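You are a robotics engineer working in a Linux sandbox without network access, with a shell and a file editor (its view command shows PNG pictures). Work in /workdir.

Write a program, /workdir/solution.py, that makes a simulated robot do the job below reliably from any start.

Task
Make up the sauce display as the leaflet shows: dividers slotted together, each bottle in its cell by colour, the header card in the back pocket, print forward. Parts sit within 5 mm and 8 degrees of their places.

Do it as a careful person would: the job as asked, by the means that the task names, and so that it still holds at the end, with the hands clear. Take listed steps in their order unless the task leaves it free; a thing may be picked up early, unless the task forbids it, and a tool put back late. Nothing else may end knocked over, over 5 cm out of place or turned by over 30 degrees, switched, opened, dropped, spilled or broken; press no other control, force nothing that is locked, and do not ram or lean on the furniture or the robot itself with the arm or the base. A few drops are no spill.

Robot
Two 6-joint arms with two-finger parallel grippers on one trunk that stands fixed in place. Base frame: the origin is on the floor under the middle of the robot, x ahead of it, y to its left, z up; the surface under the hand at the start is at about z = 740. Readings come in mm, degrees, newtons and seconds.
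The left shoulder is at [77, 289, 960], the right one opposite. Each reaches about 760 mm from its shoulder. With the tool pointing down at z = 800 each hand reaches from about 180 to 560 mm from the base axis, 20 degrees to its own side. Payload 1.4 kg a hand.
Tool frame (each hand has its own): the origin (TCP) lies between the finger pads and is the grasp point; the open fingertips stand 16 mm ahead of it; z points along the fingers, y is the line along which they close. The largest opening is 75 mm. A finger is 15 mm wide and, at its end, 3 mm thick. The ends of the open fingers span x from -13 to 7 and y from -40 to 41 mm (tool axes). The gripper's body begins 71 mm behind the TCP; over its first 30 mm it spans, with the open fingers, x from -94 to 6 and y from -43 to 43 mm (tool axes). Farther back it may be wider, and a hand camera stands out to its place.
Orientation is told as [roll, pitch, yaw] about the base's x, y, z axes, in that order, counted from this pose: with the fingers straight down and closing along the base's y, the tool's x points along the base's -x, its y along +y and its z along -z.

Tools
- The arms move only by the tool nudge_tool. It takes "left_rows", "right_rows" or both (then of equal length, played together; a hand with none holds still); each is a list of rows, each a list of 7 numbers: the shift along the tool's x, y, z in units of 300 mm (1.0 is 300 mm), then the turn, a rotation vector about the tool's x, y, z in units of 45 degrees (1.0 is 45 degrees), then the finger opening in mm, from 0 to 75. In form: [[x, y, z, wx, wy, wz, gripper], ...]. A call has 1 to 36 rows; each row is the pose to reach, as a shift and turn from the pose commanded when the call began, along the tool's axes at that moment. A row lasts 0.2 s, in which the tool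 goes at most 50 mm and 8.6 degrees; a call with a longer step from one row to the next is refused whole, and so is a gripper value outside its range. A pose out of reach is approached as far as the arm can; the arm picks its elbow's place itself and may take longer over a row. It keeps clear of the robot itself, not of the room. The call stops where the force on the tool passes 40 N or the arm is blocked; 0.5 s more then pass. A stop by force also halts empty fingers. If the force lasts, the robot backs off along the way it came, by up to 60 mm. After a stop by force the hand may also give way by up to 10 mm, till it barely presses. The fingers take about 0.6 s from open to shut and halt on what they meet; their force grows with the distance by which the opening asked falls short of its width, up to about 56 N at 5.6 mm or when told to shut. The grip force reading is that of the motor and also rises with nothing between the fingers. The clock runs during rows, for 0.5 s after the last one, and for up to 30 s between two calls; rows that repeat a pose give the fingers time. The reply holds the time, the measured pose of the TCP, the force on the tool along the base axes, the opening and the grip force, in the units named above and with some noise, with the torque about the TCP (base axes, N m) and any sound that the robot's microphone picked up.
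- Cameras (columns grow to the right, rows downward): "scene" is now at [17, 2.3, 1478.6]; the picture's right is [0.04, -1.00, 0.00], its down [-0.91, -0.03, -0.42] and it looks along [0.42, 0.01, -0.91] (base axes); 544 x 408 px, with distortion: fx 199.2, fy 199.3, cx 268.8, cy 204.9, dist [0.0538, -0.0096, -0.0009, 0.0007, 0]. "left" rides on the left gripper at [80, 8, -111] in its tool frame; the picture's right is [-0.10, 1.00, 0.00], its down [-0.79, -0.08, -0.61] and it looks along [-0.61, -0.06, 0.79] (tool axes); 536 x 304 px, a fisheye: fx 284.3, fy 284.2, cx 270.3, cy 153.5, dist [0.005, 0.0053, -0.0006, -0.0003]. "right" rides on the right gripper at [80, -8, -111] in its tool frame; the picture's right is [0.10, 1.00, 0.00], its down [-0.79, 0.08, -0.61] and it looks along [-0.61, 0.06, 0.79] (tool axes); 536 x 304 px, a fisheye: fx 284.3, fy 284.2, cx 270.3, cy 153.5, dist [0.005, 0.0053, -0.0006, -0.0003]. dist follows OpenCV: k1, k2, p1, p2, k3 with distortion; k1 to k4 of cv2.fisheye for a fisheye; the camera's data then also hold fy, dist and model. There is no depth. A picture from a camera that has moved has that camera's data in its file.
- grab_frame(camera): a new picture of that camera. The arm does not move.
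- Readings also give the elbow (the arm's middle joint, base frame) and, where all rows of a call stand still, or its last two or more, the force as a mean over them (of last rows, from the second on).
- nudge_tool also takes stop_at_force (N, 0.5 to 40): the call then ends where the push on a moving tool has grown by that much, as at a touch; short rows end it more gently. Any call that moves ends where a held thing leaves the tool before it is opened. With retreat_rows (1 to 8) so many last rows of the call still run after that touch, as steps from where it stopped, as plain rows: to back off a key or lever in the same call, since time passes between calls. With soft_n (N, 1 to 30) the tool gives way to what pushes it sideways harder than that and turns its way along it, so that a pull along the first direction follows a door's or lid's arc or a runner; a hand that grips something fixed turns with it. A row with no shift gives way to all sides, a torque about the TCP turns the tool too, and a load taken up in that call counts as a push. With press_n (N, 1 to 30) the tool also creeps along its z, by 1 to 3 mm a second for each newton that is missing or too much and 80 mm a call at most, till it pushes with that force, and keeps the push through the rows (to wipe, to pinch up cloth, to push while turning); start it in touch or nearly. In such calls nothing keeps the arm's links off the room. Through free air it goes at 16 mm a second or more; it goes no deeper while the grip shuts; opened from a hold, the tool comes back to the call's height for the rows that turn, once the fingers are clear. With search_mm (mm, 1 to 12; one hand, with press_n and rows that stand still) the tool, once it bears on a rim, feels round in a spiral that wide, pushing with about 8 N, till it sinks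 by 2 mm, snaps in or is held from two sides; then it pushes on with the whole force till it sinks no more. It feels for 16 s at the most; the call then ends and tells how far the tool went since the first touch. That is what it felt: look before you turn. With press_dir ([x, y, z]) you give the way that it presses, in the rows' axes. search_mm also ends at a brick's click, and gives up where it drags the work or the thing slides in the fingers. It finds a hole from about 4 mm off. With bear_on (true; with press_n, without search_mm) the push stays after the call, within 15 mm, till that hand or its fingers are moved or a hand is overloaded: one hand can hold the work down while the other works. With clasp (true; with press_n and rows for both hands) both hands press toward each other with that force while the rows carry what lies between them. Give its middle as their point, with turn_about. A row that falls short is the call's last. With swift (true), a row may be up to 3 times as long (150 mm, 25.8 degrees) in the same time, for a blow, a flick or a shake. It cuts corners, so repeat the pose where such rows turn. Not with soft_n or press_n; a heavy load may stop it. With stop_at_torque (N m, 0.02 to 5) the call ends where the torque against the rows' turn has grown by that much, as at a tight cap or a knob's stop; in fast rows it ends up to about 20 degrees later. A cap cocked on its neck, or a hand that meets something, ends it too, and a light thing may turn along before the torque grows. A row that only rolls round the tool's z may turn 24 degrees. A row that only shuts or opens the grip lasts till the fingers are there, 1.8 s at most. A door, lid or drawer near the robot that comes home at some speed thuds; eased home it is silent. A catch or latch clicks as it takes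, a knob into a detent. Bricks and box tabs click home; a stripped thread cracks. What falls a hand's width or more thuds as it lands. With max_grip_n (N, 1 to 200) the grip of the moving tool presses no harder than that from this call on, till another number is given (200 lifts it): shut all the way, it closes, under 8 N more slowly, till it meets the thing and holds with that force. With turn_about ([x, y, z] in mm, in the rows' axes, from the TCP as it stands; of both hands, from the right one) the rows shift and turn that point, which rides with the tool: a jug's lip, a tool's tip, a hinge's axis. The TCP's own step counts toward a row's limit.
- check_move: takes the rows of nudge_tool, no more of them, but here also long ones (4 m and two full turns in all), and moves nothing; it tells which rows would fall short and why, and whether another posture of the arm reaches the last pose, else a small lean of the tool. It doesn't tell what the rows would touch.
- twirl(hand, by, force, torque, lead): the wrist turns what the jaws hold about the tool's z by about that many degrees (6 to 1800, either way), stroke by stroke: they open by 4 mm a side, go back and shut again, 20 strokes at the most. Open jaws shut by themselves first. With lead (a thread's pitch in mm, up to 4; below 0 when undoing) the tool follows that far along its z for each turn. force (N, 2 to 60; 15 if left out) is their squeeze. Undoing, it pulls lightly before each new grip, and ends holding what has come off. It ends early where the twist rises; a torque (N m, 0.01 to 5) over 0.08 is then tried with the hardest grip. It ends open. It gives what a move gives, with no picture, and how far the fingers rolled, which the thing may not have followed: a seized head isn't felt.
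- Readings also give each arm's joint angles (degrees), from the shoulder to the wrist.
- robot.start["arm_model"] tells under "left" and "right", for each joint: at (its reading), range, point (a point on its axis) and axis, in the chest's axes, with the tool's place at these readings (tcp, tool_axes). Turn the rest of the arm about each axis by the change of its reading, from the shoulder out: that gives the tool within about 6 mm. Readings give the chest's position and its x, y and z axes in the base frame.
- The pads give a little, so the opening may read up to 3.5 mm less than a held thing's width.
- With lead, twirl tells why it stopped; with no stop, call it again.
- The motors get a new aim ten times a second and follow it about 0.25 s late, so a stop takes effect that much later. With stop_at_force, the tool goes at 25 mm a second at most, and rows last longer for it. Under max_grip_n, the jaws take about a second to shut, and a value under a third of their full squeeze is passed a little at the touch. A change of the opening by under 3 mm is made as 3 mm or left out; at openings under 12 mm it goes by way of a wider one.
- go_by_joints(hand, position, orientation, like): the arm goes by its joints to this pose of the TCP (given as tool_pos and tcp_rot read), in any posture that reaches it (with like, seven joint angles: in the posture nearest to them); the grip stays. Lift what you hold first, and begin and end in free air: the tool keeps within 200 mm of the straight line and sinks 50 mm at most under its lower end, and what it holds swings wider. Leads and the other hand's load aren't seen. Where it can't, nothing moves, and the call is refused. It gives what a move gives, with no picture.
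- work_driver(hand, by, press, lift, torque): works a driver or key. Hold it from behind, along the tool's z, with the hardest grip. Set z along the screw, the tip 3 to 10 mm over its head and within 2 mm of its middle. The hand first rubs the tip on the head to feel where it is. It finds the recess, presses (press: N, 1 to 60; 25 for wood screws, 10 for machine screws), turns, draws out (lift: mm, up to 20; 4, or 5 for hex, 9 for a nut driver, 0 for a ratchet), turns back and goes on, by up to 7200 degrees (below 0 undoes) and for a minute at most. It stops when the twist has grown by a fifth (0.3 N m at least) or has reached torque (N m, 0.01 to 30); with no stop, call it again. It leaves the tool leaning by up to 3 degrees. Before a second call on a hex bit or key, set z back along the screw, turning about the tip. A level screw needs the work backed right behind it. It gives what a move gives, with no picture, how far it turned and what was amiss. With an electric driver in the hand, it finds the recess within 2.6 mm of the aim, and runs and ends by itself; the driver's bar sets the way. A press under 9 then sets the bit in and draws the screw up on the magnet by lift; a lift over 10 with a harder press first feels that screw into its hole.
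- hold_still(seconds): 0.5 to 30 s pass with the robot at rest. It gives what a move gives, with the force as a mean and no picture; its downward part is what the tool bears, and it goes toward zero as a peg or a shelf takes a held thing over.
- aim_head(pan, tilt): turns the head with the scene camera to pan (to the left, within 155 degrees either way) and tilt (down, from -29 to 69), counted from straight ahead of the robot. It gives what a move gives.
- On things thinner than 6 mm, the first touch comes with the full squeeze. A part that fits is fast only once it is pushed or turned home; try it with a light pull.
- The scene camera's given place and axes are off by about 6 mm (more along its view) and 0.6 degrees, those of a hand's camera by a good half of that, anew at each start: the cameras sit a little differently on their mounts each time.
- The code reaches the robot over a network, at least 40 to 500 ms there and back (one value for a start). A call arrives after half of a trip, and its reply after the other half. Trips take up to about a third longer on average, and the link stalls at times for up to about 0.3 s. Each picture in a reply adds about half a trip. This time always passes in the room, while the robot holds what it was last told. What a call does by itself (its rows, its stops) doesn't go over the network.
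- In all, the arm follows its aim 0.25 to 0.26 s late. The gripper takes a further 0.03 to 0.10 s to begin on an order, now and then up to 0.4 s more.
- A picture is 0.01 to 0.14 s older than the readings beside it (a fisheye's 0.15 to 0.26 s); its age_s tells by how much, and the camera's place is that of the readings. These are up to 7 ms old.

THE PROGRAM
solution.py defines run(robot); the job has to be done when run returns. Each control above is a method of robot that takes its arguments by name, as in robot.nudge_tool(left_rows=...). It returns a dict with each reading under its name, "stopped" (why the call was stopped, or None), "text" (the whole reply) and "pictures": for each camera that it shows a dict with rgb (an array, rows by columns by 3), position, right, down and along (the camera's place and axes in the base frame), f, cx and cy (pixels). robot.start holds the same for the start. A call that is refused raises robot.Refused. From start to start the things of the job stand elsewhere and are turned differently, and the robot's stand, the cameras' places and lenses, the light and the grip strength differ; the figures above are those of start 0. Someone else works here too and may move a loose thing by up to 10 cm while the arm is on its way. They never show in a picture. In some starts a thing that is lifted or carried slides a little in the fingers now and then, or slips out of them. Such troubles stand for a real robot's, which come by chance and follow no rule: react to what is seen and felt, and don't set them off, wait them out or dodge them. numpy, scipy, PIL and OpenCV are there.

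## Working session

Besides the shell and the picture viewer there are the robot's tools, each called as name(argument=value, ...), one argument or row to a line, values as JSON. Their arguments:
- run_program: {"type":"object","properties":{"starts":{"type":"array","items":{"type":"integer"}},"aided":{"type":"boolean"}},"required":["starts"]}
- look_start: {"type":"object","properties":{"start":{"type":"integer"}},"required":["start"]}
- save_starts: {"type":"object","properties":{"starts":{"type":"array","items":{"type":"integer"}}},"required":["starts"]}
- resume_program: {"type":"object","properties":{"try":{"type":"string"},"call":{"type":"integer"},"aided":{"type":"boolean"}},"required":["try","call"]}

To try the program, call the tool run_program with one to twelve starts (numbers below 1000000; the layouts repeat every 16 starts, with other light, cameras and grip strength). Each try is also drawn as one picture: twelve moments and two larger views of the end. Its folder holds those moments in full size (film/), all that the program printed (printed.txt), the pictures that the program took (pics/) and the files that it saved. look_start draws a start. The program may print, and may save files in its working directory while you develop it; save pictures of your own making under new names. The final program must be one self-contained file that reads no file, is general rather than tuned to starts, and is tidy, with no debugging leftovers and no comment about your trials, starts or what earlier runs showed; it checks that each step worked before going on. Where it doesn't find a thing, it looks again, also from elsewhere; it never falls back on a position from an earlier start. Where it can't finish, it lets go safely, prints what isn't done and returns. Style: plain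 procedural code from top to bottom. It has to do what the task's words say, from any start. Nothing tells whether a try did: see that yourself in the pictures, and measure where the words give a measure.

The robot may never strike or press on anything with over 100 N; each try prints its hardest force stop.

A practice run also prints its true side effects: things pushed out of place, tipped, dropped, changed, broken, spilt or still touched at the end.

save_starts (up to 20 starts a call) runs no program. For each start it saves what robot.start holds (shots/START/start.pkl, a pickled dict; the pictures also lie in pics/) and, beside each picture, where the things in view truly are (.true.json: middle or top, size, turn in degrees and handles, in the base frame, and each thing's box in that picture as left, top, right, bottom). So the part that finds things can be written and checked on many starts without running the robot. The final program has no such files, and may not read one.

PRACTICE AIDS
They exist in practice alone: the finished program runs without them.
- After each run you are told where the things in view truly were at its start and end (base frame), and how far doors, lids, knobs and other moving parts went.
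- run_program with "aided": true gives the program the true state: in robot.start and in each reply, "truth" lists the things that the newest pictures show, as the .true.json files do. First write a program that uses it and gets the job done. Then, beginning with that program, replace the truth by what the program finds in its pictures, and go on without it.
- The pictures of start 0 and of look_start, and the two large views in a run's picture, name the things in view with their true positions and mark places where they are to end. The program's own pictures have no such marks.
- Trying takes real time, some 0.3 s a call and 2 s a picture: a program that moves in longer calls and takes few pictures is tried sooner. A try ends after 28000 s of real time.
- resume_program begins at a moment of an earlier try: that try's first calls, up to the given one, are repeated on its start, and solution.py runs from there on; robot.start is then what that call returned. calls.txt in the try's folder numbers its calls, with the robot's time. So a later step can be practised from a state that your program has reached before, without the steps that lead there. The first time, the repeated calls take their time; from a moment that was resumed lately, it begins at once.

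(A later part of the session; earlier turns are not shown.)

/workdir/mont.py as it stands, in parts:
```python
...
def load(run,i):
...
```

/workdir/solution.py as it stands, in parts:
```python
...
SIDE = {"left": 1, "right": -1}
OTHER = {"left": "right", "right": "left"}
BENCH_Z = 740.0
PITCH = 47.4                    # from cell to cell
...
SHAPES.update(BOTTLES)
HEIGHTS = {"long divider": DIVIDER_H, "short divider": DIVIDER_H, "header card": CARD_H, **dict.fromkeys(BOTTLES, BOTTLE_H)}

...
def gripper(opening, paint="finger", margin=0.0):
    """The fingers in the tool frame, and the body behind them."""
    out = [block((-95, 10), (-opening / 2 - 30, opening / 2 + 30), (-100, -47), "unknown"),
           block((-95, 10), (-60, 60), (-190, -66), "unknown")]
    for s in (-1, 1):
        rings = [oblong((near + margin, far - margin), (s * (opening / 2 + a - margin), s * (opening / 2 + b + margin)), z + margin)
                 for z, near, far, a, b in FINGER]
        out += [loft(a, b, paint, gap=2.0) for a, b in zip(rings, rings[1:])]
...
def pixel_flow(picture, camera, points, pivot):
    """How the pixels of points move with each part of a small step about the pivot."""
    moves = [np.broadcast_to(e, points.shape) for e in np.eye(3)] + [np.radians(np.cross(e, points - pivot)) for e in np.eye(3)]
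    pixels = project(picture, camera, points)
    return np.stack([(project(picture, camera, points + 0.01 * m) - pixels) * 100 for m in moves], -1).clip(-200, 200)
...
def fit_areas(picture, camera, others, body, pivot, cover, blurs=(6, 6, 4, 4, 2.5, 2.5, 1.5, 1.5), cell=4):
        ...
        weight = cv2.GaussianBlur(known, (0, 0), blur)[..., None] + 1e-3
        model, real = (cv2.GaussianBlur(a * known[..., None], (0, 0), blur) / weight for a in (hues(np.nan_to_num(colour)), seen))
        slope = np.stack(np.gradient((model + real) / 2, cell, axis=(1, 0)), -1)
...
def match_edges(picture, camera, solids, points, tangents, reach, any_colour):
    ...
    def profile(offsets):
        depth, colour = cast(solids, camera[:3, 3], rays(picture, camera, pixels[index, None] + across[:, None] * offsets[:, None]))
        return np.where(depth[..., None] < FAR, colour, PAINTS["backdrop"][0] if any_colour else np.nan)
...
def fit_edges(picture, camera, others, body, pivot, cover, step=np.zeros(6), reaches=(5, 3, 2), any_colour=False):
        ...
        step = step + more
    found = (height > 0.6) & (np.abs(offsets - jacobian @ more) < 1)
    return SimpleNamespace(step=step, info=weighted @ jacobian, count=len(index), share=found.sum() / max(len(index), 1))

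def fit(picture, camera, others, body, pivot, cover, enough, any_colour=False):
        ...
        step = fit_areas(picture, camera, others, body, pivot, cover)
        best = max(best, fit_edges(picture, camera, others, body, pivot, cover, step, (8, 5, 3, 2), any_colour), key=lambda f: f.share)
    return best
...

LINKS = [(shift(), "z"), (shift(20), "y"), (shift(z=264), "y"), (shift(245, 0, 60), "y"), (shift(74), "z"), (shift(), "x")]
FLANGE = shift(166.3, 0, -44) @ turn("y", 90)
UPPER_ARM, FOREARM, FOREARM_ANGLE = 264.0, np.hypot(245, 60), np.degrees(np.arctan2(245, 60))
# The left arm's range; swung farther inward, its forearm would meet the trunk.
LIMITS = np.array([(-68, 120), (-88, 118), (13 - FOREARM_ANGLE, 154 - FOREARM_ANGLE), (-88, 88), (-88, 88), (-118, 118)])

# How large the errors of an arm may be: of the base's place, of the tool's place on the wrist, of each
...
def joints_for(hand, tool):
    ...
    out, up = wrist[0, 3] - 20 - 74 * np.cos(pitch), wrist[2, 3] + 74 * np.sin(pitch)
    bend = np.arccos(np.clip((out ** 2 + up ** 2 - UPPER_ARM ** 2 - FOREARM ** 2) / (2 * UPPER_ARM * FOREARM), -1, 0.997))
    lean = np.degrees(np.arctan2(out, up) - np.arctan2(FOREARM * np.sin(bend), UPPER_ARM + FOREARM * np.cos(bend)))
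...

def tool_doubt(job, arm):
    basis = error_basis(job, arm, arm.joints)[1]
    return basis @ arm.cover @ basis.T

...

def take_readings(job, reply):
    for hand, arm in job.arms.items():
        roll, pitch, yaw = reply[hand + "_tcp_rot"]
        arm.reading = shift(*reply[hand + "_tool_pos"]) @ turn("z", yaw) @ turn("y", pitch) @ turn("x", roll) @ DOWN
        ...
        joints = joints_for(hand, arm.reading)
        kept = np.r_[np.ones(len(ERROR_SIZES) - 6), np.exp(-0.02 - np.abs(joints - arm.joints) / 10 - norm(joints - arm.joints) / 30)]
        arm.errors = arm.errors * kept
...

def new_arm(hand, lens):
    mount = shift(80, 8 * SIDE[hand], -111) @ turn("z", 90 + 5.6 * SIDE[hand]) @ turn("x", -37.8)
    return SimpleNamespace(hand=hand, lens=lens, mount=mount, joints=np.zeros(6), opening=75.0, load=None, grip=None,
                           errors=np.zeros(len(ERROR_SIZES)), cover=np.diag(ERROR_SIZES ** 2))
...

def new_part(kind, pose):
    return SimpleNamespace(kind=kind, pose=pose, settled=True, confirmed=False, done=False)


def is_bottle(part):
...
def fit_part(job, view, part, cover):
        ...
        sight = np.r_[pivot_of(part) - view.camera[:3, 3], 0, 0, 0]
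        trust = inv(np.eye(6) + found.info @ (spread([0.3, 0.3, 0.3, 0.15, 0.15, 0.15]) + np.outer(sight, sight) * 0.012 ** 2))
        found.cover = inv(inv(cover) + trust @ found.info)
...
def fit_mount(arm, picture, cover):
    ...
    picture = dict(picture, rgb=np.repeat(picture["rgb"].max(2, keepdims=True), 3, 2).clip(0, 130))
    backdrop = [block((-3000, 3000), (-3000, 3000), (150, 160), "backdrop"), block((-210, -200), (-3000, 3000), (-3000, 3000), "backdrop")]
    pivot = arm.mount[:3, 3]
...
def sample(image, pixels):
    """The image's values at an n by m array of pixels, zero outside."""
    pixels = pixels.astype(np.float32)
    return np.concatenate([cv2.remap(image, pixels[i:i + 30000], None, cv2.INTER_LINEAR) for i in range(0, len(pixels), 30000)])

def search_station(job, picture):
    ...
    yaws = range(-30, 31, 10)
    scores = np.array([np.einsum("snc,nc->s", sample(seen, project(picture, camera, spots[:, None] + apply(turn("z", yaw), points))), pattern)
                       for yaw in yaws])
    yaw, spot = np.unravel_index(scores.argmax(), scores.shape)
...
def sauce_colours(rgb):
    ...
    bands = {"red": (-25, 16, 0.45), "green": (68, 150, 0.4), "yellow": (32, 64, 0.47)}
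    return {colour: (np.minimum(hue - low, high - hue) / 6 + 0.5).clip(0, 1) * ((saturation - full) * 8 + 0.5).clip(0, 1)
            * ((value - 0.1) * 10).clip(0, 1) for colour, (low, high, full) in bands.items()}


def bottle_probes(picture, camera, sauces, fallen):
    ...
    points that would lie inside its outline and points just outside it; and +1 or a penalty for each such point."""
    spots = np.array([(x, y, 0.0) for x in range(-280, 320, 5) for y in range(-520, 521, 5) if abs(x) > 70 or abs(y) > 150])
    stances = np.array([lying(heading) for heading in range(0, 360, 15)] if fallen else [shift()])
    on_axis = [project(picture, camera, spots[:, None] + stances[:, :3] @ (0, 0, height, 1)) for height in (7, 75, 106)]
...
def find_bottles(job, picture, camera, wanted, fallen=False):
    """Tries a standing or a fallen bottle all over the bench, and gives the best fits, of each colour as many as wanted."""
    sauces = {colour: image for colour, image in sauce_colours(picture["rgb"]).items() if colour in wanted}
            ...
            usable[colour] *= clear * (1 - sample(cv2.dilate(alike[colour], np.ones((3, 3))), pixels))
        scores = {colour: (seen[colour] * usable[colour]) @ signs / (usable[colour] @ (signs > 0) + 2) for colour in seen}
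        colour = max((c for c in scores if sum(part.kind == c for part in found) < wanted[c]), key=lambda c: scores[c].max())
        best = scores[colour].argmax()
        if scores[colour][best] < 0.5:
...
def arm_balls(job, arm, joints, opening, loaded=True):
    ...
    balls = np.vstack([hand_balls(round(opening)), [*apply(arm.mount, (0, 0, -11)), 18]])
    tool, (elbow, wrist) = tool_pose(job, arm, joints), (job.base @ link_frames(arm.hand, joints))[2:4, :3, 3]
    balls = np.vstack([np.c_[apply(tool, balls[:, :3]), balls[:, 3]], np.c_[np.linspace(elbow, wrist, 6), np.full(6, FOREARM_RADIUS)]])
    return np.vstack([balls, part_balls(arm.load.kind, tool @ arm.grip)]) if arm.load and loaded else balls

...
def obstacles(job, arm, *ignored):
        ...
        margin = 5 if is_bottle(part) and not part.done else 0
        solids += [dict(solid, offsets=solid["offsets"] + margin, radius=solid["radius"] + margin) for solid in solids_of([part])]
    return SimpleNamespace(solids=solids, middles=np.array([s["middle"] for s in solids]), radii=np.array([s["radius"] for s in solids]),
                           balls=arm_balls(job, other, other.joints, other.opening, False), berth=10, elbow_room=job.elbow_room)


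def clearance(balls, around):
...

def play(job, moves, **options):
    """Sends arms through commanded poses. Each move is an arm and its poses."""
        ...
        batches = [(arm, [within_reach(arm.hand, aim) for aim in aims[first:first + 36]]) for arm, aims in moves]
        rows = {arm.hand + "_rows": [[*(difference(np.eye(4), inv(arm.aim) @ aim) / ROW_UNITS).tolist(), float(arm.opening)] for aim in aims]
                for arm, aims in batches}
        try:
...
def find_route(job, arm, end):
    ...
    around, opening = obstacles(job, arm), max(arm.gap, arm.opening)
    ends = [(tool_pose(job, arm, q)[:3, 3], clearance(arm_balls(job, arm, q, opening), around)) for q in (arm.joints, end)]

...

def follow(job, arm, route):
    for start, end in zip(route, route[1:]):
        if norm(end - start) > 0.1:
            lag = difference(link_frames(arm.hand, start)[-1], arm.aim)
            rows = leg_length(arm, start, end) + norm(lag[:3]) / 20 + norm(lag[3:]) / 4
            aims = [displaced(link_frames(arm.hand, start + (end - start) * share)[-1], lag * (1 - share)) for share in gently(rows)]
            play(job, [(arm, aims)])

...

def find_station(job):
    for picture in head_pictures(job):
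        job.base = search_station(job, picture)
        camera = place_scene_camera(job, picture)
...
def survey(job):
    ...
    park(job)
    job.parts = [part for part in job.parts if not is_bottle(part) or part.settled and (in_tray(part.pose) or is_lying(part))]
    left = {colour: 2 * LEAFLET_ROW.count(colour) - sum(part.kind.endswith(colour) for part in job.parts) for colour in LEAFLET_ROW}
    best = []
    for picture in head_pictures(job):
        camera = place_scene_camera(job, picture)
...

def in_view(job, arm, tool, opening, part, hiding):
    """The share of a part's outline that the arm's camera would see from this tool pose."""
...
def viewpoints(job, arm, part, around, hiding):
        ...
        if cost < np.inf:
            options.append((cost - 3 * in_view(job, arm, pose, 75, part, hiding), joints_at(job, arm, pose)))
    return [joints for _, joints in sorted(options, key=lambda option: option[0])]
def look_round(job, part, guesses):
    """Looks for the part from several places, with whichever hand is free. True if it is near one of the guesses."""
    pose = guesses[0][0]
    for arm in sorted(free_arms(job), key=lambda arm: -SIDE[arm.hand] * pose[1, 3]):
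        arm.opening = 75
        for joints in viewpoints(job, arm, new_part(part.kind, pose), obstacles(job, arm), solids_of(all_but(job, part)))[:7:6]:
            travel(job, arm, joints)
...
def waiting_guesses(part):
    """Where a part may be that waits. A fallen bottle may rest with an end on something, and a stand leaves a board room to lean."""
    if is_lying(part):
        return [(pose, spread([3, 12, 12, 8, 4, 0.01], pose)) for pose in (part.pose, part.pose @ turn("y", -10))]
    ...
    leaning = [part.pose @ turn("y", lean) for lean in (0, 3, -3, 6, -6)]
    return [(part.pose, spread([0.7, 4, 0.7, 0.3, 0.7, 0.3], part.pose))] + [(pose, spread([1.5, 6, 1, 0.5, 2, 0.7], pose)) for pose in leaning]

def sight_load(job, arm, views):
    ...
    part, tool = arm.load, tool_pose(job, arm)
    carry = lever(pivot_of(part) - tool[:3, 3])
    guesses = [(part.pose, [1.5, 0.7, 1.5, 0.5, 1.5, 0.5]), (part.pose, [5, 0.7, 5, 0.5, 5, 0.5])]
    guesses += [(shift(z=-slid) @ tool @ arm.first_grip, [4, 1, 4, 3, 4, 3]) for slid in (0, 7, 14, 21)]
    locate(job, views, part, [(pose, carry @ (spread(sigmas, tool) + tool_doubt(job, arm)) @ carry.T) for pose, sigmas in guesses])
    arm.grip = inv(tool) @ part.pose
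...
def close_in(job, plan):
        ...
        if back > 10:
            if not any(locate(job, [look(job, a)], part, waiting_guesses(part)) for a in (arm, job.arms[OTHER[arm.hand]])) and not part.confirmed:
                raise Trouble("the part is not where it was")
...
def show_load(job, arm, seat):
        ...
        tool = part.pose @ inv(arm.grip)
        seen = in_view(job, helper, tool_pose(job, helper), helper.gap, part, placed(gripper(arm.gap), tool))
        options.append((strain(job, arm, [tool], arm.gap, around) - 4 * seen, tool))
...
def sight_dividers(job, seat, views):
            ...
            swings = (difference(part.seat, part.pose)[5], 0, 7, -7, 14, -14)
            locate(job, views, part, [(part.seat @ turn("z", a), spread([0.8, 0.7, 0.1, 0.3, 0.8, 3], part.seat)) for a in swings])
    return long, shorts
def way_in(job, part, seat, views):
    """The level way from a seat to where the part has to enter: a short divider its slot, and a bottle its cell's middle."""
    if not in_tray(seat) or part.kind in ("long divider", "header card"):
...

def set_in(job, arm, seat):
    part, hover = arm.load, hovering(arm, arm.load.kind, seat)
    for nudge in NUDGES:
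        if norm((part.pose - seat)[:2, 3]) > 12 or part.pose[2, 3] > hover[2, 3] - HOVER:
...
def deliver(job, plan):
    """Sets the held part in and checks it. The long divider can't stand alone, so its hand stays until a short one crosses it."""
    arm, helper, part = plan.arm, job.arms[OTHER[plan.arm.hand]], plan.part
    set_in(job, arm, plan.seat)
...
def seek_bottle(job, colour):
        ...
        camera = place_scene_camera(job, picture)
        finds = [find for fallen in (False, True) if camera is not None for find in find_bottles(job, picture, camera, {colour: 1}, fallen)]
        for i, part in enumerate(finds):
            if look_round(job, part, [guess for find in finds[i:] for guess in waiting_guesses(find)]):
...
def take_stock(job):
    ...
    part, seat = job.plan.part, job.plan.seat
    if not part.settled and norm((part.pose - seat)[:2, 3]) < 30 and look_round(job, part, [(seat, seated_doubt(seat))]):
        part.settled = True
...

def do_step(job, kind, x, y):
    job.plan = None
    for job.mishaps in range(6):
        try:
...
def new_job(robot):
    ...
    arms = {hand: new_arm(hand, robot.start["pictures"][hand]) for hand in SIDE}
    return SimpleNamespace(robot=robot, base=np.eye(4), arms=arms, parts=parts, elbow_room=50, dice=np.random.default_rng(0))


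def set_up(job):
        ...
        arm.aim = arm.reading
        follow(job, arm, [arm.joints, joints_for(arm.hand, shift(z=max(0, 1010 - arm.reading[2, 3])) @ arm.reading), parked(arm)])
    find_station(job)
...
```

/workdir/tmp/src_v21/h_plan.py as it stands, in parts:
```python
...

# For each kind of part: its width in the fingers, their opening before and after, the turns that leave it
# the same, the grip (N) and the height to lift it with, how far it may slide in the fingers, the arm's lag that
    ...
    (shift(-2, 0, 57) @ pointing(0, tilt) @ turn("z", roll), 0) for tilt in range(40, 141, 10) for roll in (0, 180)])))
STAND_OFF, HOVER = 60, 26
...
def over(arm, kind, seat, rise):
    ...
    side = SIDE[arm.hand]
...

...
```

```bash
cd /workdir && cp -r src tmp/src_v22 && cat > e7.py <<'EOF'
from ed import *
sub('b','''HEIGHTS = {"long divider": DIVIDER_H, "short divider": DIVIDER_H, "header card": CARD_H, **dict.fromkeys(BOTTLES, BOTTLE_H)}''',
'''HEIGHTS = {"long divider": DIVIDER_H, "short divider": DIVIDER_H, "header card": CARD_H}
HEIGHTS.update(dict.fromkeys(BOTTLES, BOTTLE_H))''')
sub('b','''        rings = [oblong((near + margin, far - margin), (s * (opening / 2 + a - margin), s * (opening / 2 + b + margin)), z + margin)
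                 for z, near, far, a, b in FINGER]''','''        rings = [oblong((near + margin, far - margin), s * (opening / 2 + np.array([a - margin, b + margin])), z + margin)
                 for z, near, far, a, b in FINGER]''')
sub('b','''        rings = [oblong((near + margin, far - margin), s * (opening / 2 + np.array([a - margin, b + margin])), z + margin)
                 for z, near, far, a, b in FINGER]''','''        rings = [oblong((near + margin, far - margin), (s * (half + a - margin), s * (half + b + margin)), z + margin)
                 for z, near, far, a, b in FINGER]''')
sub('b','''    out = [block((-95, 10), (-opening / 2 - 30, opening / 2 + 30), (-100, -47), "unknown"),''','''    half = opening / 2
    out = [block((-95, 10), (-half - 30, half + 30), (-100, -47), "unknown"),''')
sub('c','''    moves = [np.broadcast_to(e, points.shape) for e in np.eye(3)] + [np.radians(np.cross(e, points - pivot)) for e in np.eye(3)]''',
'''    moves = [np.broadcast_to(e, points.shape) for e in np.eye(3)]
    moves += [np.radians(np.cross(e, points - pivot)) for e in np.eye(3)]''')
sub('c','''        model, real = (cv2.GaussianBlur(a * known[..., None], (0, 0), blur) / weight for a in (hues(np.nan_to_num(colour)), seen))''',
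'''        model, real = (cv2.GaussianBlur(image * known[..., None], (0, 0), blur) / weight
                       for image in (hues(np.nan_to_num(colour)), seen))''')
sub('c','''        depth, colour = cast(solids, camera[:3, 3], rays(picture, camera, pixels[index, None] + across[:, None] * offsets[:, None]))''',
'''        ways = rays(picture, camera, pixels[index, None] + across[:, None] * offsets[:, None])
        depth, colour = cast(solids, camera[:3, 3], ways)''')
sub('c','''    found = (height > 0.6) & (np.abs(offsets - jacobian @ more) < 1)
    return SimpleNamespace(step=step, info=weighted @ jacobian, count=len(index), share=found.sum() / max(len(index), 1))''',
'''    found = np.sum((height > 0.6) & (np.abs(offsets - jacobian @ more) < 1))
    return SimpleNamespace(step=step, info=weighted @ jacobian, count=len(index), share=found / max(len(index), 1))''')
sub('c','''        best = max(best, fit_edges(picture, camera, others, body, pivot, cover, step, (8, 5, 3, 2), any_colour), key=lambda f: f.share)''',
'''        second = fit_edges(picture, camera, others, body, pivot, cover, step, (8, 5, 3, 2), any_colour)
        best = max(best, second, key=lambda found: found.share)''')
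sub('d','''LINKS = [(shift(), "z"), (shift(20), "y"), (shift(z=264), "y"), (shift(245, 0, 60), "y"), (shift(74), "z"), (shift(), "x")]''',
'''LINKS = [(shift(), "z"), (shift(20), "y"), (shift(z=264), "y"),
         (shift(245, 0, 60), "y"), (shift(74), "z"), (shift(), "x")]''')
sub('d','''LIMITS = np.array([(-68, 120), (-88, 118), (13 - FOREARM_ANGLE, 154 - FOREARM_ANGLE), (-88, 88), (-88, 88), (-118, 118)])''',
'''LIMITS = np.array([(-68, 120), (-88, 118), (13 - FOREARM_ANGLE, 154 - FOREARM_ANGLE),
                   (-88, 88), (-88, 88), (-118, 118)])''')
sub('d','''    bend = np.arccos(np.clip((out ** 2 + up ** 2 - UPPER_ARM ** 2 - FOREARM ** 2) / (2 * UPPER_ARM * FOREARM), -1, 0.997))''',
'''    stretch = (out ** 2 + up ** 2 - UPPER_ARM ** 2 - FOREARM ** 2) / (2 * UPPER_ARM * FOREARM)
    bend = np.arccos(np.clip(stretch, -1, 0.997))''')
sub('d','''        kept = np.r_[np.ones(len(ERROR_SIZES) - 6), np.exp(-0.02 - np.abs(joints - arm.joints) / 10 - norm(joints - arm.joints) / 30)]''',
'''        moved = np.abs(joints - arm.joints)
        kept = np.r_[np.ones(len(ERROR_SIZES) - 6), np.exp(-0.02 - moved / 10 - norm(moved) / 30)]''')
sub('d','''def take_readings(job, reply):
''','''def take_readings(job, reply):
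    """Notes where the arms read. The farther an arm has moved, the less holds of what was learnt only for nearby."""
''')
sub('d','''def tool_doubt(job, arm):
''','''def tool_doubt(job, arm):
    """The covariance of the tool's true pose."""
''')
sub('d','''def new_arm(hand, lens):
''','''def new_arm(hand, lens):
    """An arm with its camera's place (mount), the part that it holds (load) and that part's pose in the tool (grip)."""
''')
sub('e','''def new_part(kind, pose):
''','''def new_part(kind, pose):
    """A part is settled while it rests at a known place, confirmed once it was found there again after a mishap,
    and done when it is in its seat."""
''')
sub('e','''        trust = inv(np.eye(6) + found.info @ (spread([0.3, 0.3, 0.3, 0.15, 0.15, 0.15]) + np.outer(sight, sight) * 0.012 ** 2))''',
'''        view_doubt = spread([0.3, 0.3, 0.3, 0.15, 0.15, 0.15]) + np.outer(sight, sight) * 0.012 ** 2
        trust = inv(np.eye(6) + found.info @ view_doubt)''')
sub('e','''    backdrop = [block((-3000, 3000), (-3000, 3000), (150, 160), "backdrop"), block((-210, -200), (-3000, 3000), (-3000, 3000), "backdrop")]''',
'''    wide = (-3000, 3000)
    backdrop = [block(wide, wide, (150, 160), "backdrop"), block((-210, -200), wide, wide, "backdrop")]''')
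sub('e','''    pixels = pixels.astype(np.float32)
    return np.concatenate([cv2.remap(image, pixels[i:i + 30000], None, cv2.INTER_LINEAR) for i in range(0, len(pixels), 30000)])''',
'''    batches = np.array_split(pixels.astype(np.float32), len(pixels) // 30000 + 1)
    return np.concatenate([cv2.remap(image, batch, None, cv2.INTER_LINEAR) for batch in batches])''')
sub('e','''    scores = np.array([np.einsum("snc,nc->s", sample(seen, project(picture, camera, spots[:, None] + apply(turn("z", yaw), points))), pattern)
                       for yaw in yaws])''','''    tried = (project(picture, camera, spots[:, None] + apply(turn("z", yaw), points)) for yaw in yaws)
    scores = np.array([np.einsum("snc,nc->s", sample(seen, pixels), pattern) for pixels in tried])''')
sub('e','''    return {colour: (np.minimum(hue - low, high - hue) / 6 + 0.5).clip(0, 1) * ((saturation - full) * 8 + 0.5).clip(0, 1)
            * ((value - 0.1) * 10).clip(0, 1) for colour, (low, high, full) in bands.items()}''',
'''    return {colour: (np.minimum(hue - low, high - hue) / 6 + 0.5).clip(0, 1)
            * ((saturation - full) * 8 + 0.5).clip(0, 1) * ((value - 0.1) * 10).clip(0, 1)
            for colour, (low, high, full) in bands.items()}''')
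sub('e','''    spots = np.array([(x, y, 0.0) for x in range(-280, 320, 5) for y in range(-520, 521, 5) if abs(x) > 70 or abs(y) > 150])''',
'''    spots = np.array([(x, y, 0.0) for x in range(-280, 320, 5) for y in range(-520, 521, 5)
                      if abs(x) > 70 or abs(y) > 150])''')
sub('e','''    """Tries a standing or a fallen bottle all over the bench, and gives the best fits, of each colour as many as wanted."""''',
'''    """Tries a standing or a fallen bottle all over the bench. Gives the best fits, as many as wanted of each colour."""''')
sub('e','''        scores = {colour: (seen[colour] * usable[colour]) @ signs / (usable[colour] @ (signs > 0) + 2) for colour in seen}
        colour = max((c for c in scores if sum(part.kind == c for part in found) < wanted[c]), key=lambda c: scores[c].max())''',
'''        scores = {colour: (seen[colour] * usable[colour]) @ signs / (usable[colour] @ (signs > 0) + 2)
                  for colour in seen if sum(part.kind == colour for part in found) < wanted[colour]}
        colour = max(scores, key=lambda colour: scores[colour].max())''')
sub('f','''    tool, (elbow, wrist) = tool_pose(job, arm, joints), (job.base @ link_frames(arm.hand, joints))[2:4, :3, 3]
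    balls = np.vstack([np.c_[apply(tool, balls[:, :3]), balls[:, 3]], np.c_[np.linspace(elbow, wrist, 6), np.full(6, FOREARM_RADIUS)]])''',
'''    tool, (elbow, wrist) = tool_pose(job, arm, joints), (job.base @ link_frames(arm.hand, joints))[2:4, :3, 3]
    forearm = np.c_[np.linspace(elbow, wrist, 6), np.full(6, FOREARM_RADIUS)]
    balls = np.vstack([np.c_[apply(tool, balls[:, :3]), balls[:, 3]], forearm])''')
sub('f','''        solids += [dict(solid, offsets=solid["offsets"] + margin, radius=solid["radius"] + margin) for solid in solids_of([part])]
    return SimpleNamespace(solids=solids, middles=np.array([s["middle"] for s in solids]), radii=np.array([s["radius"] for s in solids]),
                           balls=arm_balls(job, other, other.joints, other.opening, False), berth=10, elbow_room=job.elbow_room)''',
'''        solids += [dict(solid, offsets=solid["offsets"] + margin, radius=solid["radius"] + margin)
                   for solid in solids_of([part])]
    middles, radii = (np.array([solid[key] for solid in solids]) for key in ("middle", "radius"))
    return SimpleNamespace(solids=solids, middles=middles, radii=radii, berth=10, elbow_room=job.elbow_room,
                           balls=arm_balls(job, other, other.joints, other.opening, False))''')
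sub('f','''def play(job, moves, **options):''','''def row_for(arm, aim):
    return [*(difference(np.eye(4), inv(arm.aim) @ aim) / ROW_UNITS).tolist(), float(arm.opening)]


def play(job, moves, **options):''')
sub('f','''        rows = {arm.hand + "_rows": [[*(difference(np.eye(4), inv(arm.aim) @ aim) / ROW_UNITS).tolist(), float(arm.opening)] for aim in aims]
                for arm, aims in batches}''','''        rows = {arm.hand + "_rows": [row_for(arm, aim) for aim in aims] for arm, aims in batches}''')
sub('f','''    ends = [(tool_pose(job, arm, q)[:3, 3], clearance(arm_balls(job, arm, q, opening), around)) for q in (arm.joints, end)]''',
'''    ends = [(tool_pose(job, arm, joints)[:3, 3], clearance(arm_balls(job, arm, joints, opening), around))
            for joints in (arm.joints, end)]''')
sub('f','''            aims = [displaced(link_frames(arm.hand, start + (end - start) * share)[-1], lag * (1 - share)) for share in gently(rows)]''',
'''            aims = [displaced(link_frames(arm.hand, start + (end - start) * share)[-1], lag * (1 - share))
                    for share in gently(rows)]''')
sub('f','''def follow(job, arm, route):
''','''def follow(job, arm, route):
    """Moves the arm by its joints from posture to posture."""
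''')
sub('g','''    job.parts = [part for part in job.parts if not is_bottle(part) or part.settled and (in_tray(part.pose) or is_lying(part))]
    left = {colour: 2 * LEAFLET_ROW.count(colour) - sum(part.kind.endswith(colour) for part in job.parts) for colour in LEAFLET_ROW}''',
'''    job.parts = [part for part in job.parts
                 if not is_bottle(part) or part.settled and (in_tray(part.pose) or is_lying(part))]
    left = {colour: 2 * LEAFLET_ROW.count(colour) - sum(part.kind.endswith(colour) for part in job.parts)
            for colour in LEAFLET_ROW}''')
sub('g','''    pose = guesses[0][0]
''','''    pose, hiding = guesses[0][0], solids_of(all_but(job, part))
''')
sub('g','''obstacles(job, arm), solids_of(all_but(job, part)))[:7:6]:''','''obstacles(job, arm), hiding)[:7:6]:''')
sub('g','def in_view(job, arm, tool','def in_view(arm, tool'); sub('g','in_view(job, arm, pose','in_view(arm, pose'); sub('i','in_view(job, helper','in_view(helper')
sub('g','''def find_station(job):
''','''def find_station(job):
    """Sets job.base, the pose of the robot's base in the bench frame."""
''')

s=open('/workdir/src/h_plan.py').read()
i,j=s.index('# For each kind of part'),s.index('STAND_OFF, HOVER')
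open('/workdir/src/h_plan.py','w').write(s[:i]+'''# How each kind of part is handled:
#   width, opening, let_go   its width in the fingers, and their opening before and after
#   turns, skews             the turns that leave it the same, and how far the fingers may be swung round on it
#   grip, lift, slide        the force and the height to lift it with, and how far it may slide in the fingers
#   yields                   the arm's lag that tells that it bears on something
#   entry, guided            the heights over its seat at which it enters the tray, and from which on it is guided
#   holds                    the tool's poses on it, each with a measure of how little it is liked
#   course                   the stops on its way in, from the lowest up: height, shift to the back,
#                            and, as for the left arm, shift to the left, tilt and swing
FIRM_GRIP = 30
HANDLING = {}

# A divider passes the tray's rim swung a little aside, which makes it shorter than the tray.
DIVIDER = dict(width=3.0, opening=30, let_go=18, turns=(0, 180), skews=(0,), grip=FIRM_GRIP, lift=32, slide=12, yields=7)
HANDLING["long divider"] = SimpleNamespace(
    **DIVIDER, entry=RIM - FLOOR, guided=46, course=((12, 0, 0, 0, 0), (42, -18, 0, 0, 10)),
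    holds=[(shift(0, PITCH * k, 59) @ pointing(90, tilt), (k + 2) / 3 + abs(tilt - 25) / 100)
           for k, least in ((-2, 15), (-1, 25)) for tilt in range(least, 46, 5)])
HANDLING["short divider"] = SimpleNamespace(
    **DIVIDER, entry=DIVIDER_H, guided=34.5, course=((39, 0, 0, 0, 0), (44, 0, 0, 0, -15)),
    holds=[(shift(0, -30, 59) @ pointing(90, tilt), abs(tilt - 28) / 100) for tilt in range(10, 53, 6)])

# The header card dips its near corner in front of the pocket's tall back wall, leans on that wall, enters,
# and then slides to the pocket's near end, which makes room for the far corner.
HANDLING["header card"] = SimpleNamespace(
    width=3.0, opening=50, let_go=24, turns=(0,), skews=range(0, 25, 4), grip=10, lift=80, slide=np.inf, yields=12,
    entry=POCKET_RIM - FLOOR + 8, guided=46,
    course=((14, 0, 0, 0, 0), (32, 0, 2.5, -4, 0), (48, 1.5, 2.5, -4, 0), (49, 1.5, 2.5, -4, 0),
            (51, 2.5, -5, -4, 0), (61, 3, -5, -4, 0), (62, 3, -5, -4, 0), (63.5, -2, -5, -4, 0)),
    holds=[(shift(0, -s * 80, CARD_H - 28) @ pointing(90 * s, tilt), tilt / 300)
           for s in (-1, 1) for tilt in (45, 55, 65, 72, 77, 81, 85, 89)])

# A standing bottle is taken by its cap, a fallen one by its body.
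BOTTLE = dict(skews=(0,), grip=FIRM_GRIP, lift=25, slide=7, yields=2, entry=DIVIDER_H, guided=0, course=((0,) * 5,))
HANDLING.update(dict.fromkeys(LEAFLET_ROW, SimpleNamespace(
    **BOTTLE, width=24.7, opening=62, let_go=40, turns=range(-90, 91, 15),
    holds=[(shift(z=105) @ pointing(0, tilt), abs(tilt - 25) / 100) for tilt in (15, 25, 32, 39, 46, 53)])))
HANDLING.update(dict.fromkeys(FALLEN.values(), SimpleNamespace(
    **BOTTLE, width=39.0, opening=58, let_go=58, turns=(0,),
    holds=[(shift(-2, 0, 57) @ pointing(0, tilt) @ turn("z", roll), 0)
           for tilt in range(40, 141, 10) for roll in (0, 180)])))

'''+s[j:])
sub('h','''        cost = strain(job, arm, [grasp, shift(z=way.lift + 5) @ grasp, grasp @ shift(z=-STAND_OFF)], opening_for(part), around)
        cost += skew / 20 + job.dice.uniform(0, 0.3 * job.mishaps)''','''        poses = [grasp, shift(z=way.lift + 5) @ grasp, grasp @ shift(z=-STAND_OFF)]
        cost = strain(job, arm, poses, opening_for(part), around) + skew / 20 + job.dice.uniform(0, 0.3 * job.mishaps)''')
sub('h','''            side = SIDE[arm.hand]
            crossing = 4 * (part.pose[1, 3] * seat[1, 3] < -100) + (part.pose[1, 3] * side < -50) + (seat[1, 3] * side < -10) / 4''',
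'''            start, end = part.pose[1, 3] * SIDE[arm.hand], seat[1, 3] * SIDE[arm.hand]
            crossing = 4 * (start * end < -100) + (start < -50) + (end < -10) / 4''')
sub('h','''    aid = min((p for hold in holds for p in ways_to_take(job, arm, plan.part, hold, obstacles(job, arm, plan.part))), key=lambda p: p.cost)''',
'''    around = obstacles(job, arm, plan.part)
    aid = min((way for hold in holds for way in ways_to_take(job, arm, plan.part, hold, around)), key=lambda way: way.cost)''')
sub('h','''    aid = min((way for hold in holds for way in ways_to_take(job, arm, plan.part, hold, around)), key=lambda way: way.cost)''',
'''    aid = min((p for hold in holds for p in ways_to_take(job, arm, plan.part, hold, around)), key=lambda p: p.cost)''')
sub('h','''            plan = choose(job, [other], shift(*spot))
            if room.max() > 38 and plan.cost < GOOD_ENOUGH and cost_without(hindering, new_part(other.kind, shift(*spot))) < wanted + 0.2:''',
'''            plan, moved = choose(job, [other], shift(*spot)), new_part(other.kind, shift(*spot))
            if room.max() > 38 and plan.cost < GOOD_ENOUGH and cost_without(hindering, moved) < wanted + 0.2:''')

sub('i','''    """Where a part may be that waits. A fallen bottle may rest with an end on something, and a stand leaves a board room to lean."""''',
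'''    """Where a part may be that waits. A fallen bottle may rest with an end on something,
    and a stand leaves a board room to lean."""''')
sub('i','''    return [(part.pose, spread([0.7, 4, 0.7, 0.3, 0.7, 0.3], part.pose))] + [(pose, spread([1.5, 6, 1, 0.5, 2, 0.7], pose)) for pose in leaning]''',
'''    upright = (part.pose, spread([0.7, 4, 0.7, 0.3, 0.7, 0.3], part.pose))
    return [upright] + [(pose, spread([1.5, 6, 1, 0.5, 2, 0.7], pose)) for pose in leaning]''')
sub('i','''    carry = lever(pivot_of(part) - tool[:3, 3])
''','''    carry, doubt = lever(pivot_of(part) - tool[:3, 3]), tool_doubt(job, arm)
''')
sub('i','''(spread(sigmas, tool) + tool_doubt(job, arm)) @ carry.T)''','''(spread(sigmas, tool) + doubt) @ carry.T)''')
sub('i','''            if not any(locate(job, [look(job, a)], part, waiting_guesses(part)) for a in (arm, job.arms[OTHER[arm.hand]])) and not part.confirmed:''',
'''            seen = any(locate(job, [look(job, each)], part, waiting_guesses(part)) for each in (arm, other_arm(job, arm)))
            if not seen and not part.confirmed:''')
sub('i','''            seen = any(locate(job, [look(job, each)], part, waiting_guesses(part)) for each in (arm, other_arm(job, arm)))''',
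'''            views = (look(job, each) for each in (arm, other_arm(job, arm)))
            seen = any(locate(job, [view], part, waiting_guesses(part)) for view in views)''')
sub('i','''            locate(job, views, part, [(part.seat @ turn("z", a), spread([0.8, 0.7, 0.1, 0.3, 0.8, 3], part.seat)) for a in swings])''',
'''            play_left = spread([0.8, 0.7, 0.1, 0.3, 0.8, 3], part.seat)
            locate(job, views, part, [(part.seat @ turn("z", swing), play_left) for swing in swings])''')
sub('i','play_left','doubt',0)
sub('i','''    """The level way from a seat to where the part has to enter: a short divider its slot, and a bottle its cell's middle."""''',
'''    """The level way from a seat to where the part enters: a short divider its slot, a bottle its cell's middle."""''')
sub('i','''    """Sets the held part in and checks it. The long divider can't stand alone, so its hand stays until a short one crosses it."""''',
'''    """Sets the held part in and checks it.
    The long divider can't stand alone, so its hand stays until a short one crosses it."""''')
sub('i','''        finds = [find for fallen in (False, True) if camera is not None for find in find_bottles(job, picture, camera, {colour: 1}, fallen)]''',
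'''        finds = [find for fallen in (False, True) if camera is not None
                 for find in find_bottles(job, picture, camera, {colour: 1}, fallen)]''')
sub('i','''    if not part.settled and norm((part.pose - seat)[:2, 3]) < 30 and look_round(job, part, [(seat, seated_doubt(seat))]):''',
'''    lost_over_seat = not part.settled and norm((part.pose - seat)[:2, 3]) < 30
    if lost_over_seat and look_round(job, part, [(seat, seated_doubt(seat))]):''')
sub('i','''    return SimpleNamespace(robot=robot, base=np.eye(4), arms=arms, parts=parts, elbow_room=50, dice=np.random.default_rng(0))''',
'''    return SimpleNamespace(robot=robot, base=np.eye(4), arms=arms, parts=parts, elbow_room=50,
                           dice=np.random.default_rng(0))''')
sub('i','''        follow(job, arm, [arm.joints, joints_for(arm.hand, shift(z=max(0, 1010 - arm.reading[2, 3])) @ arm.reading), parked(arm)])''',
'''        raised = shift(z=max(0, 1010 - arm.reading[2, 3])) @ arm.reading
        follow(job, arm, [arm.joints, joints_for(arm.hand, raised), parked(arm)])''')
func('i','lower','''def step_down(part, seat, rise, astray):
    """How far to lower a part at a time. It creeps where it is off its course at its entry or at the end of a slot."""
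    entry = entry_height(part.kind, seat)
    if part.kind == "short divider" and HANDLING[part.kind].guided < rise < 41 and abs(astray[1]) > 0.8:
        return 0.8
    if entry + 1 < rise < entry + 9 and norm(astray) > 1.2:
        return 2
    return min(rise + 1.5, 5.5 if rise > 36 or rise < 12 else 9)


def lower(job, arm, seat, nudge):
    """Lowers the part in small steps until it is down or bears on something; True if it is in its seat.
    Each step steers it back to its course, but a board only until the tray guides it."""
    part, way, entry = arm.load, HANDLING[arm.load.kind], entry_height(arm.load.kind, seat)
    inside = min(entry, RIM - FLOOR) - 2
    looks, stops = [entry + 14, np.inf], [-9] + [stop[0] for stop in way.course if stop[0]]
    goal, offset, stuck = tool_pose(job, arm), np.zeros(3), False
    for _ in range(45):
        if looks and part.pose[2, 3] - seat[2, 3] < looks[-1]:
            views = both_views(job, arm)
            sight_load(job, arm, views)
            offset = seat[:3, :2] @ nudge + way_in(job, part, seat, views)
            looks.pop()
        rise, start = part.pose[2, 3] - seat[2, 3], tool_pose(job, arm)
        if rise < 1.2 or stuck and arm.reading[2, 3] - arm.aim[2, 3] > way.yields + 5 * (3 < rise < inside - 20):
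            break
        drop = step_down(part, seat, rise, (over(arm, part.kind, seat, rise) - part.pose)[:2, 3] + offset[:2])
        if in_tray(seat) and rise - drop < stops[-1]:
            drop = rise - stops.pop()
        if rise < min(way.guided, inside) or stuck and rise < entry + 1:
            start = shift(z=start[2, 3] - goal[2, 3]) @ goal
        aside = offset * np.interp(rise, (inside - 30, inside - 6), (0, 1))
        goal = shift(*aside) @ over(arm, part.kind, seat, rise - drop) @ inv(arm.grip)
        glide(job, [(arm, difference(reading_for(job, arm, start), reading_for(job, arm, goal)))], 8)
        stuck = drop >= 2 and part.pose[2, 3] - seat[2, 3] > rise - drop / 2
    if (4 if is_bottle(part) else -9) < part.pose[2, 3] - seat[2, 3] < inside - 20:
        sight_load(job, arm, both_views(job, arm))
    return part.pose[2, 3] - seat[2, 3] <= 4
''')
sub('i','''def set_in(job, arm, seat):
''','''def set_in(job, arm, seat):
    """Carries the held part over its seat and lowers it. Where it doesn't go in, it is lifted and tried again."""
''')
sub('i','''def do_step(job, kind, x, y):
''','''def do_step(job, kind, x, y):
    """Does one step of the leaflet. After a mishap it finds out how things stand, and tries again."""
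''')
sub('d','''def new_arm(hand, lens):''','''def other_arm(job, arm):
    return job.arms["left" if arm.hand == "right" else "right"]


def new_arm(hand, lens):''')
import re,glob
for f in glob.glob('/workdir/src/[a-i]_*.py'):
    s=open(f).read(); s=re.sub(r'job\.arms\[OTHER\[([\w.]+)\.hand\]\]',r'other_arm(job, \1)',s); open(f,'w').write(s)
sub('a','''OTHER = {"left": "right", "right": "left"}
''','')
sub('z','_D.snaps = []','OTHER = {"left": "right", "right": "left"}\n_D.snaps = []')
EOF
python3 e7.py && python3 build.py final && grep -n 'OTHER' solution.py; awk 'length>120{print FNR": "$0}' solution.py; python3 -c "import solution"; cat t19.py | head -40
```

```text
1075: DIVIDER = dict(width=3.0, opening=30, let_go=18, turns=(0, 180), skews=(0,), grip=FIRM_GRIP, lift=32, slide=12, yields=7)
# offline planning check with true positions and a perfect robot
from dev import *
import dev
def fake_play(job,moves,**o):
  for arm,aims in moves:
    prev=arm.aim
    for a in aims:
        d=difference(prev,a); assert norm(d[:3])<50 and norm(d[3:])<8.6,d; prev=a
        assert norm(difference(a,within_reach(arm.hand,a)))<1,joints_for(arm.hand,a)
    job.rows+=len(aims)+2.5; arm.aim=arm.reading=aims[-1]; arm.joints=joints_for(arm.hand,arm.aim); arm.gap=arm.opening if arm.opening else job.w; carry_load(job,arm)
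dev.play=fake_play; dev.locate=lambda *a:True; dev.look=lambda *a:0
def fsurvey(job):
    for a in job.arms.values(): travel(job,a,parked(a))
_co=carry_out
def fco(job,p):
    kind=p.part.kind; job.w=HANDLING[kind].width
    job.out.append(f"{'*' if p.seat[2,3]<1 else ''}{kind[0]}{p.arm.hand[0].upper()}{np.degrees(np.arccos(-p.hold[2,2])):.0f}{'s%d'%p.skew if p.skew else ''}{'y%d'%p.hold[1,3] if kind[0]=='l' else ''}:{p.cost:.1f}"); _co(job,p)
def fwatch(job,h,p):
    q=h.joints; _w(job,h,p); k=p.part.kind; hv=hovering(p.arm,k,p.seat)
    job.out[-1]+='NOWATCH' if norm(q-h.joints)<1 else 'v%d'%(10*in_view(job,h,tool_pose(job,h),75,new_part(k,hv),solids_of(all_but(job,p.part))+placed(gripper(job.w),hv@p.hold)))
_w=watch; dev.watch=fwatch
def fshow(job,arm,seat):
    _s(job,arm,seat); h=job.arms[OTHER[arm.hand]]; job.out[-1]+='show%d'%(10*in_view(job,h,tool_pose(job,h),3,arm.load,placed(gripper(3),tool_pose(job,arm))))
_s=show_load; dev.show_load=fshow
def frise(job,arm,h): fake_play(job,[(arm,[shift(z=h*k/8)@arm.aim for k in range(1,9)])])
_sh=second_hand
def fsh(job,p):
    a=_sh(job,p); job.out[-1]+=f'+{np.degrees(np.arccos(-a.hold[2,2])):.0f}s{a.skew}:{a.cost:.1f}'; return a
dev.second_hand=fsh
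dev.survey=fsurvey; dev.carry_out=fco; dev.rise_by=frise
def one(s):
    T,org=truth_of(s); job=mkjob(); job.base=shift(*-org); job.rows=0; out=[f'L{s} {org[:2]}']; t=time.time()
    job.parts+=[new_part(k,x) for k,x in true_parts(T,org) if k in LEAFLET_ROW]; job.out=out
    dev.print=lambda *a:out.append('!'+str(a[0]))
    for a in job.arms.values(): a.joints=parked(a); a.aim=a.reading=link_frames(a.hand,a.joints)[-1]; a.gap=75
    for kind,x,y in leaflet_steps():
        try: do_step(job,kind,x,y)
        except (Trouble,AssertionError) as e:
            import traceback; out.append(f'!!{kind} {e!r} {[f.name for f in traceback.extract_tb(e.__traceback__)][3:]}'); break
    else: withdraw(job)
```

```bash
cd /workdir && python3 - <<'EOF'
from ed import *
sub('h','''DIVIDER = dict(width=3.0, opening=30, let_go=18, turns=(0, 180), skews=(0,), grip=FIRM_GRIP, lift=32, slide=12, yields=7)''','''DIVIDER = dict(width=3, opening=30, let_go=18, turns=(0, 180), skews=(0,), grip=FIRM_GRIP, lift=32, slide=12, yields=7)''')
EOF
sed -i 's/in_view(job,h,/in_view(h,/g; s/job.arms\[OTHER\[arm.hand\]\]/other_arm(job,arm)/' t19.py; cat dev.py | head -20; tail -8 t19.py; python3 build.py dev; (time timeout 560 python3 t19.py 0 6 9 14) 2>&1 | cut -c1-330 | tail -12
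```

```text
import os; os.environ.setdefault('OMP_NUM_THREADS','1'); os.environ.setdefault('OPENBLAS_NUM_THREADS','1')
import glob,pickle,time,sys
for f in sorted(glob.glob('/workdir/src/[a-y]_*.py')): exec(compile(open(f).read(),f,'exec'))
from mont import mont,load
np.set_printoptions(precision=2,suppress=True,linewidth=170)
def overlay(p,camera,solids,s=3,box=None,show=None,flip=True):
    im=cv2.resize(p['rgb'],None,fx=s,fy=s,interpolation=cv2.INTER_CUBIC)
    sh=solids if show is None else show
    if sh:
        X=np.vstack([x['points'] for x in sh]); T=np.vstack([x['tangents'] for x in sh])
        i,_,lk=match_edges(p,camera,solids,X,T,2,True); off,hh=best_offsets(lk,2)
        for (u,v),o,h in zip((project(p,camera,X[i])+.5)*s-.5,off,hh): cv2.circle(im,(int(round(u)),int(round(v))),1,(255,255,255) if h>.6 and abs(o)<1 else (255,0,255) if h>.6 else (0,255,255),-1)
    if box is not None: im=im[int(max(0,box[1])*s):int(box[3]*s),int(max(0,box[0])*s):int(box[2]*s)]
    return np.ascontiguousarray(im[::-1,::-1] if p['model']=='fisheye' and flip else im)
def true_parts(tr,org):
    out=[]
    for t in tr:
        if t['name'] in('display tray','leaflet') or not('bottle' in t['name'] or t['name'] in SHAPES): continue
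        n=t['name']; k=n.split()[0] if 'bottle' in n else n
        c=np.array(t['centre'])-org; c[2]=t['foot_top_z'][0]-740
    for kind,x,y in leaflet_steps():
        try: do_step(job,kind,x,y)
        except (Trouble,AssertionError) as e:
            import traceback; out.append(f'!!{kind} {e!r} {[f.name for f in traceback.extract_tb(e.__traceback__)][3:]}'); break
    else: withdraw(job)
    return ' '.join(out)+f' [{time.time()-t:.0f}s, {job.rows*.2:.0f}s]'
from multiprocessing import Pool
print('\n'.join(Pool(2).map(one,list(map(int,sys.argv[1:])) or range(16),1)))
L0 [465.   0.] lL15y-94:0.9v9 sR28:1.0show7 sL22:1.3v9 sR22:1.5v9 sL22:1.6v9 yL32:0.5v7 gL39:0.5v8 gR39:0.5v8 rL39:0.6v8 rR32:0.6v8 yR25:0.6v8 gL25:1.1v8 gR25:1.0v8 rL25:1.2v8 rR25:1.0v8 hL65s12:1.7v8+72s8:0.9v8 [64s, 860s]
L6 [565.   0.] lR40y-47:3.0v8 sL28:1.7show9 sR34:1.2v9 sL34:2.7v9 sR34:1.7v9 yL53:0.7v8 gL46:1.2v8 gR46:1.1v8 rL46:1.0v7 rR46:1.0v7 yR39:0.7v8 gL39:1.1v8 gR32:1.5v8 rL46:1.0v8 rR32:1.0v8 hL89s20:2.8v6+89s20:1.5v6 [49s, 902s]
L9 [515. -50.] lR15y-94:1.0v9 sL22:1.9show6 sR34:1.5v9 *yL25:0.2NOWATCH sL28:1.6v9 sR22:2.7v9 yR32:0.5v8 gL39:0.9v7 gR39:0.6v8 rL39:0.8v8 rR39:0.8v8 yL39:0.6v8 gL32:1.2v8 gR32:1.0v8 rL32:1.0v8 rR25:1.0v8 hL89s8:2.0v7+81s16:1.3v7 [64s, 911s]
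L14 [565. -50.] lR25y-94:2.0v9 sL34:1.2show9 sR34:1.6v9 *rL32:0.3NOWATCH sL34:1.3v9 sR34:2.5v9 yL53:0.7v8 gL53:1.1v8 gR46:1.2v8 rL46:0.8v7 rR39:1.0v7 yR39:0.6v8 gL46:1.1v8 gR46:1.2v8 rL46:1.1v8 rR32:1.0v8 hL89s20:2.6v6+89s20:1.6v6 [52s, 928s]

real	1m56.327s
user	3m41.553s
sys	0m2.693s
```

```bash
cd /workdir && cp -r src tmp/src_v23 && python3 build.py dev && tail -c 300 solution.py | head -3 && grep -n "^_ONLY" solution.py
```

```text
        _say(_tb.format_exc()); print(_tb.format_exc()[-150:])
    finally:
1675:_ONLY = ''
```

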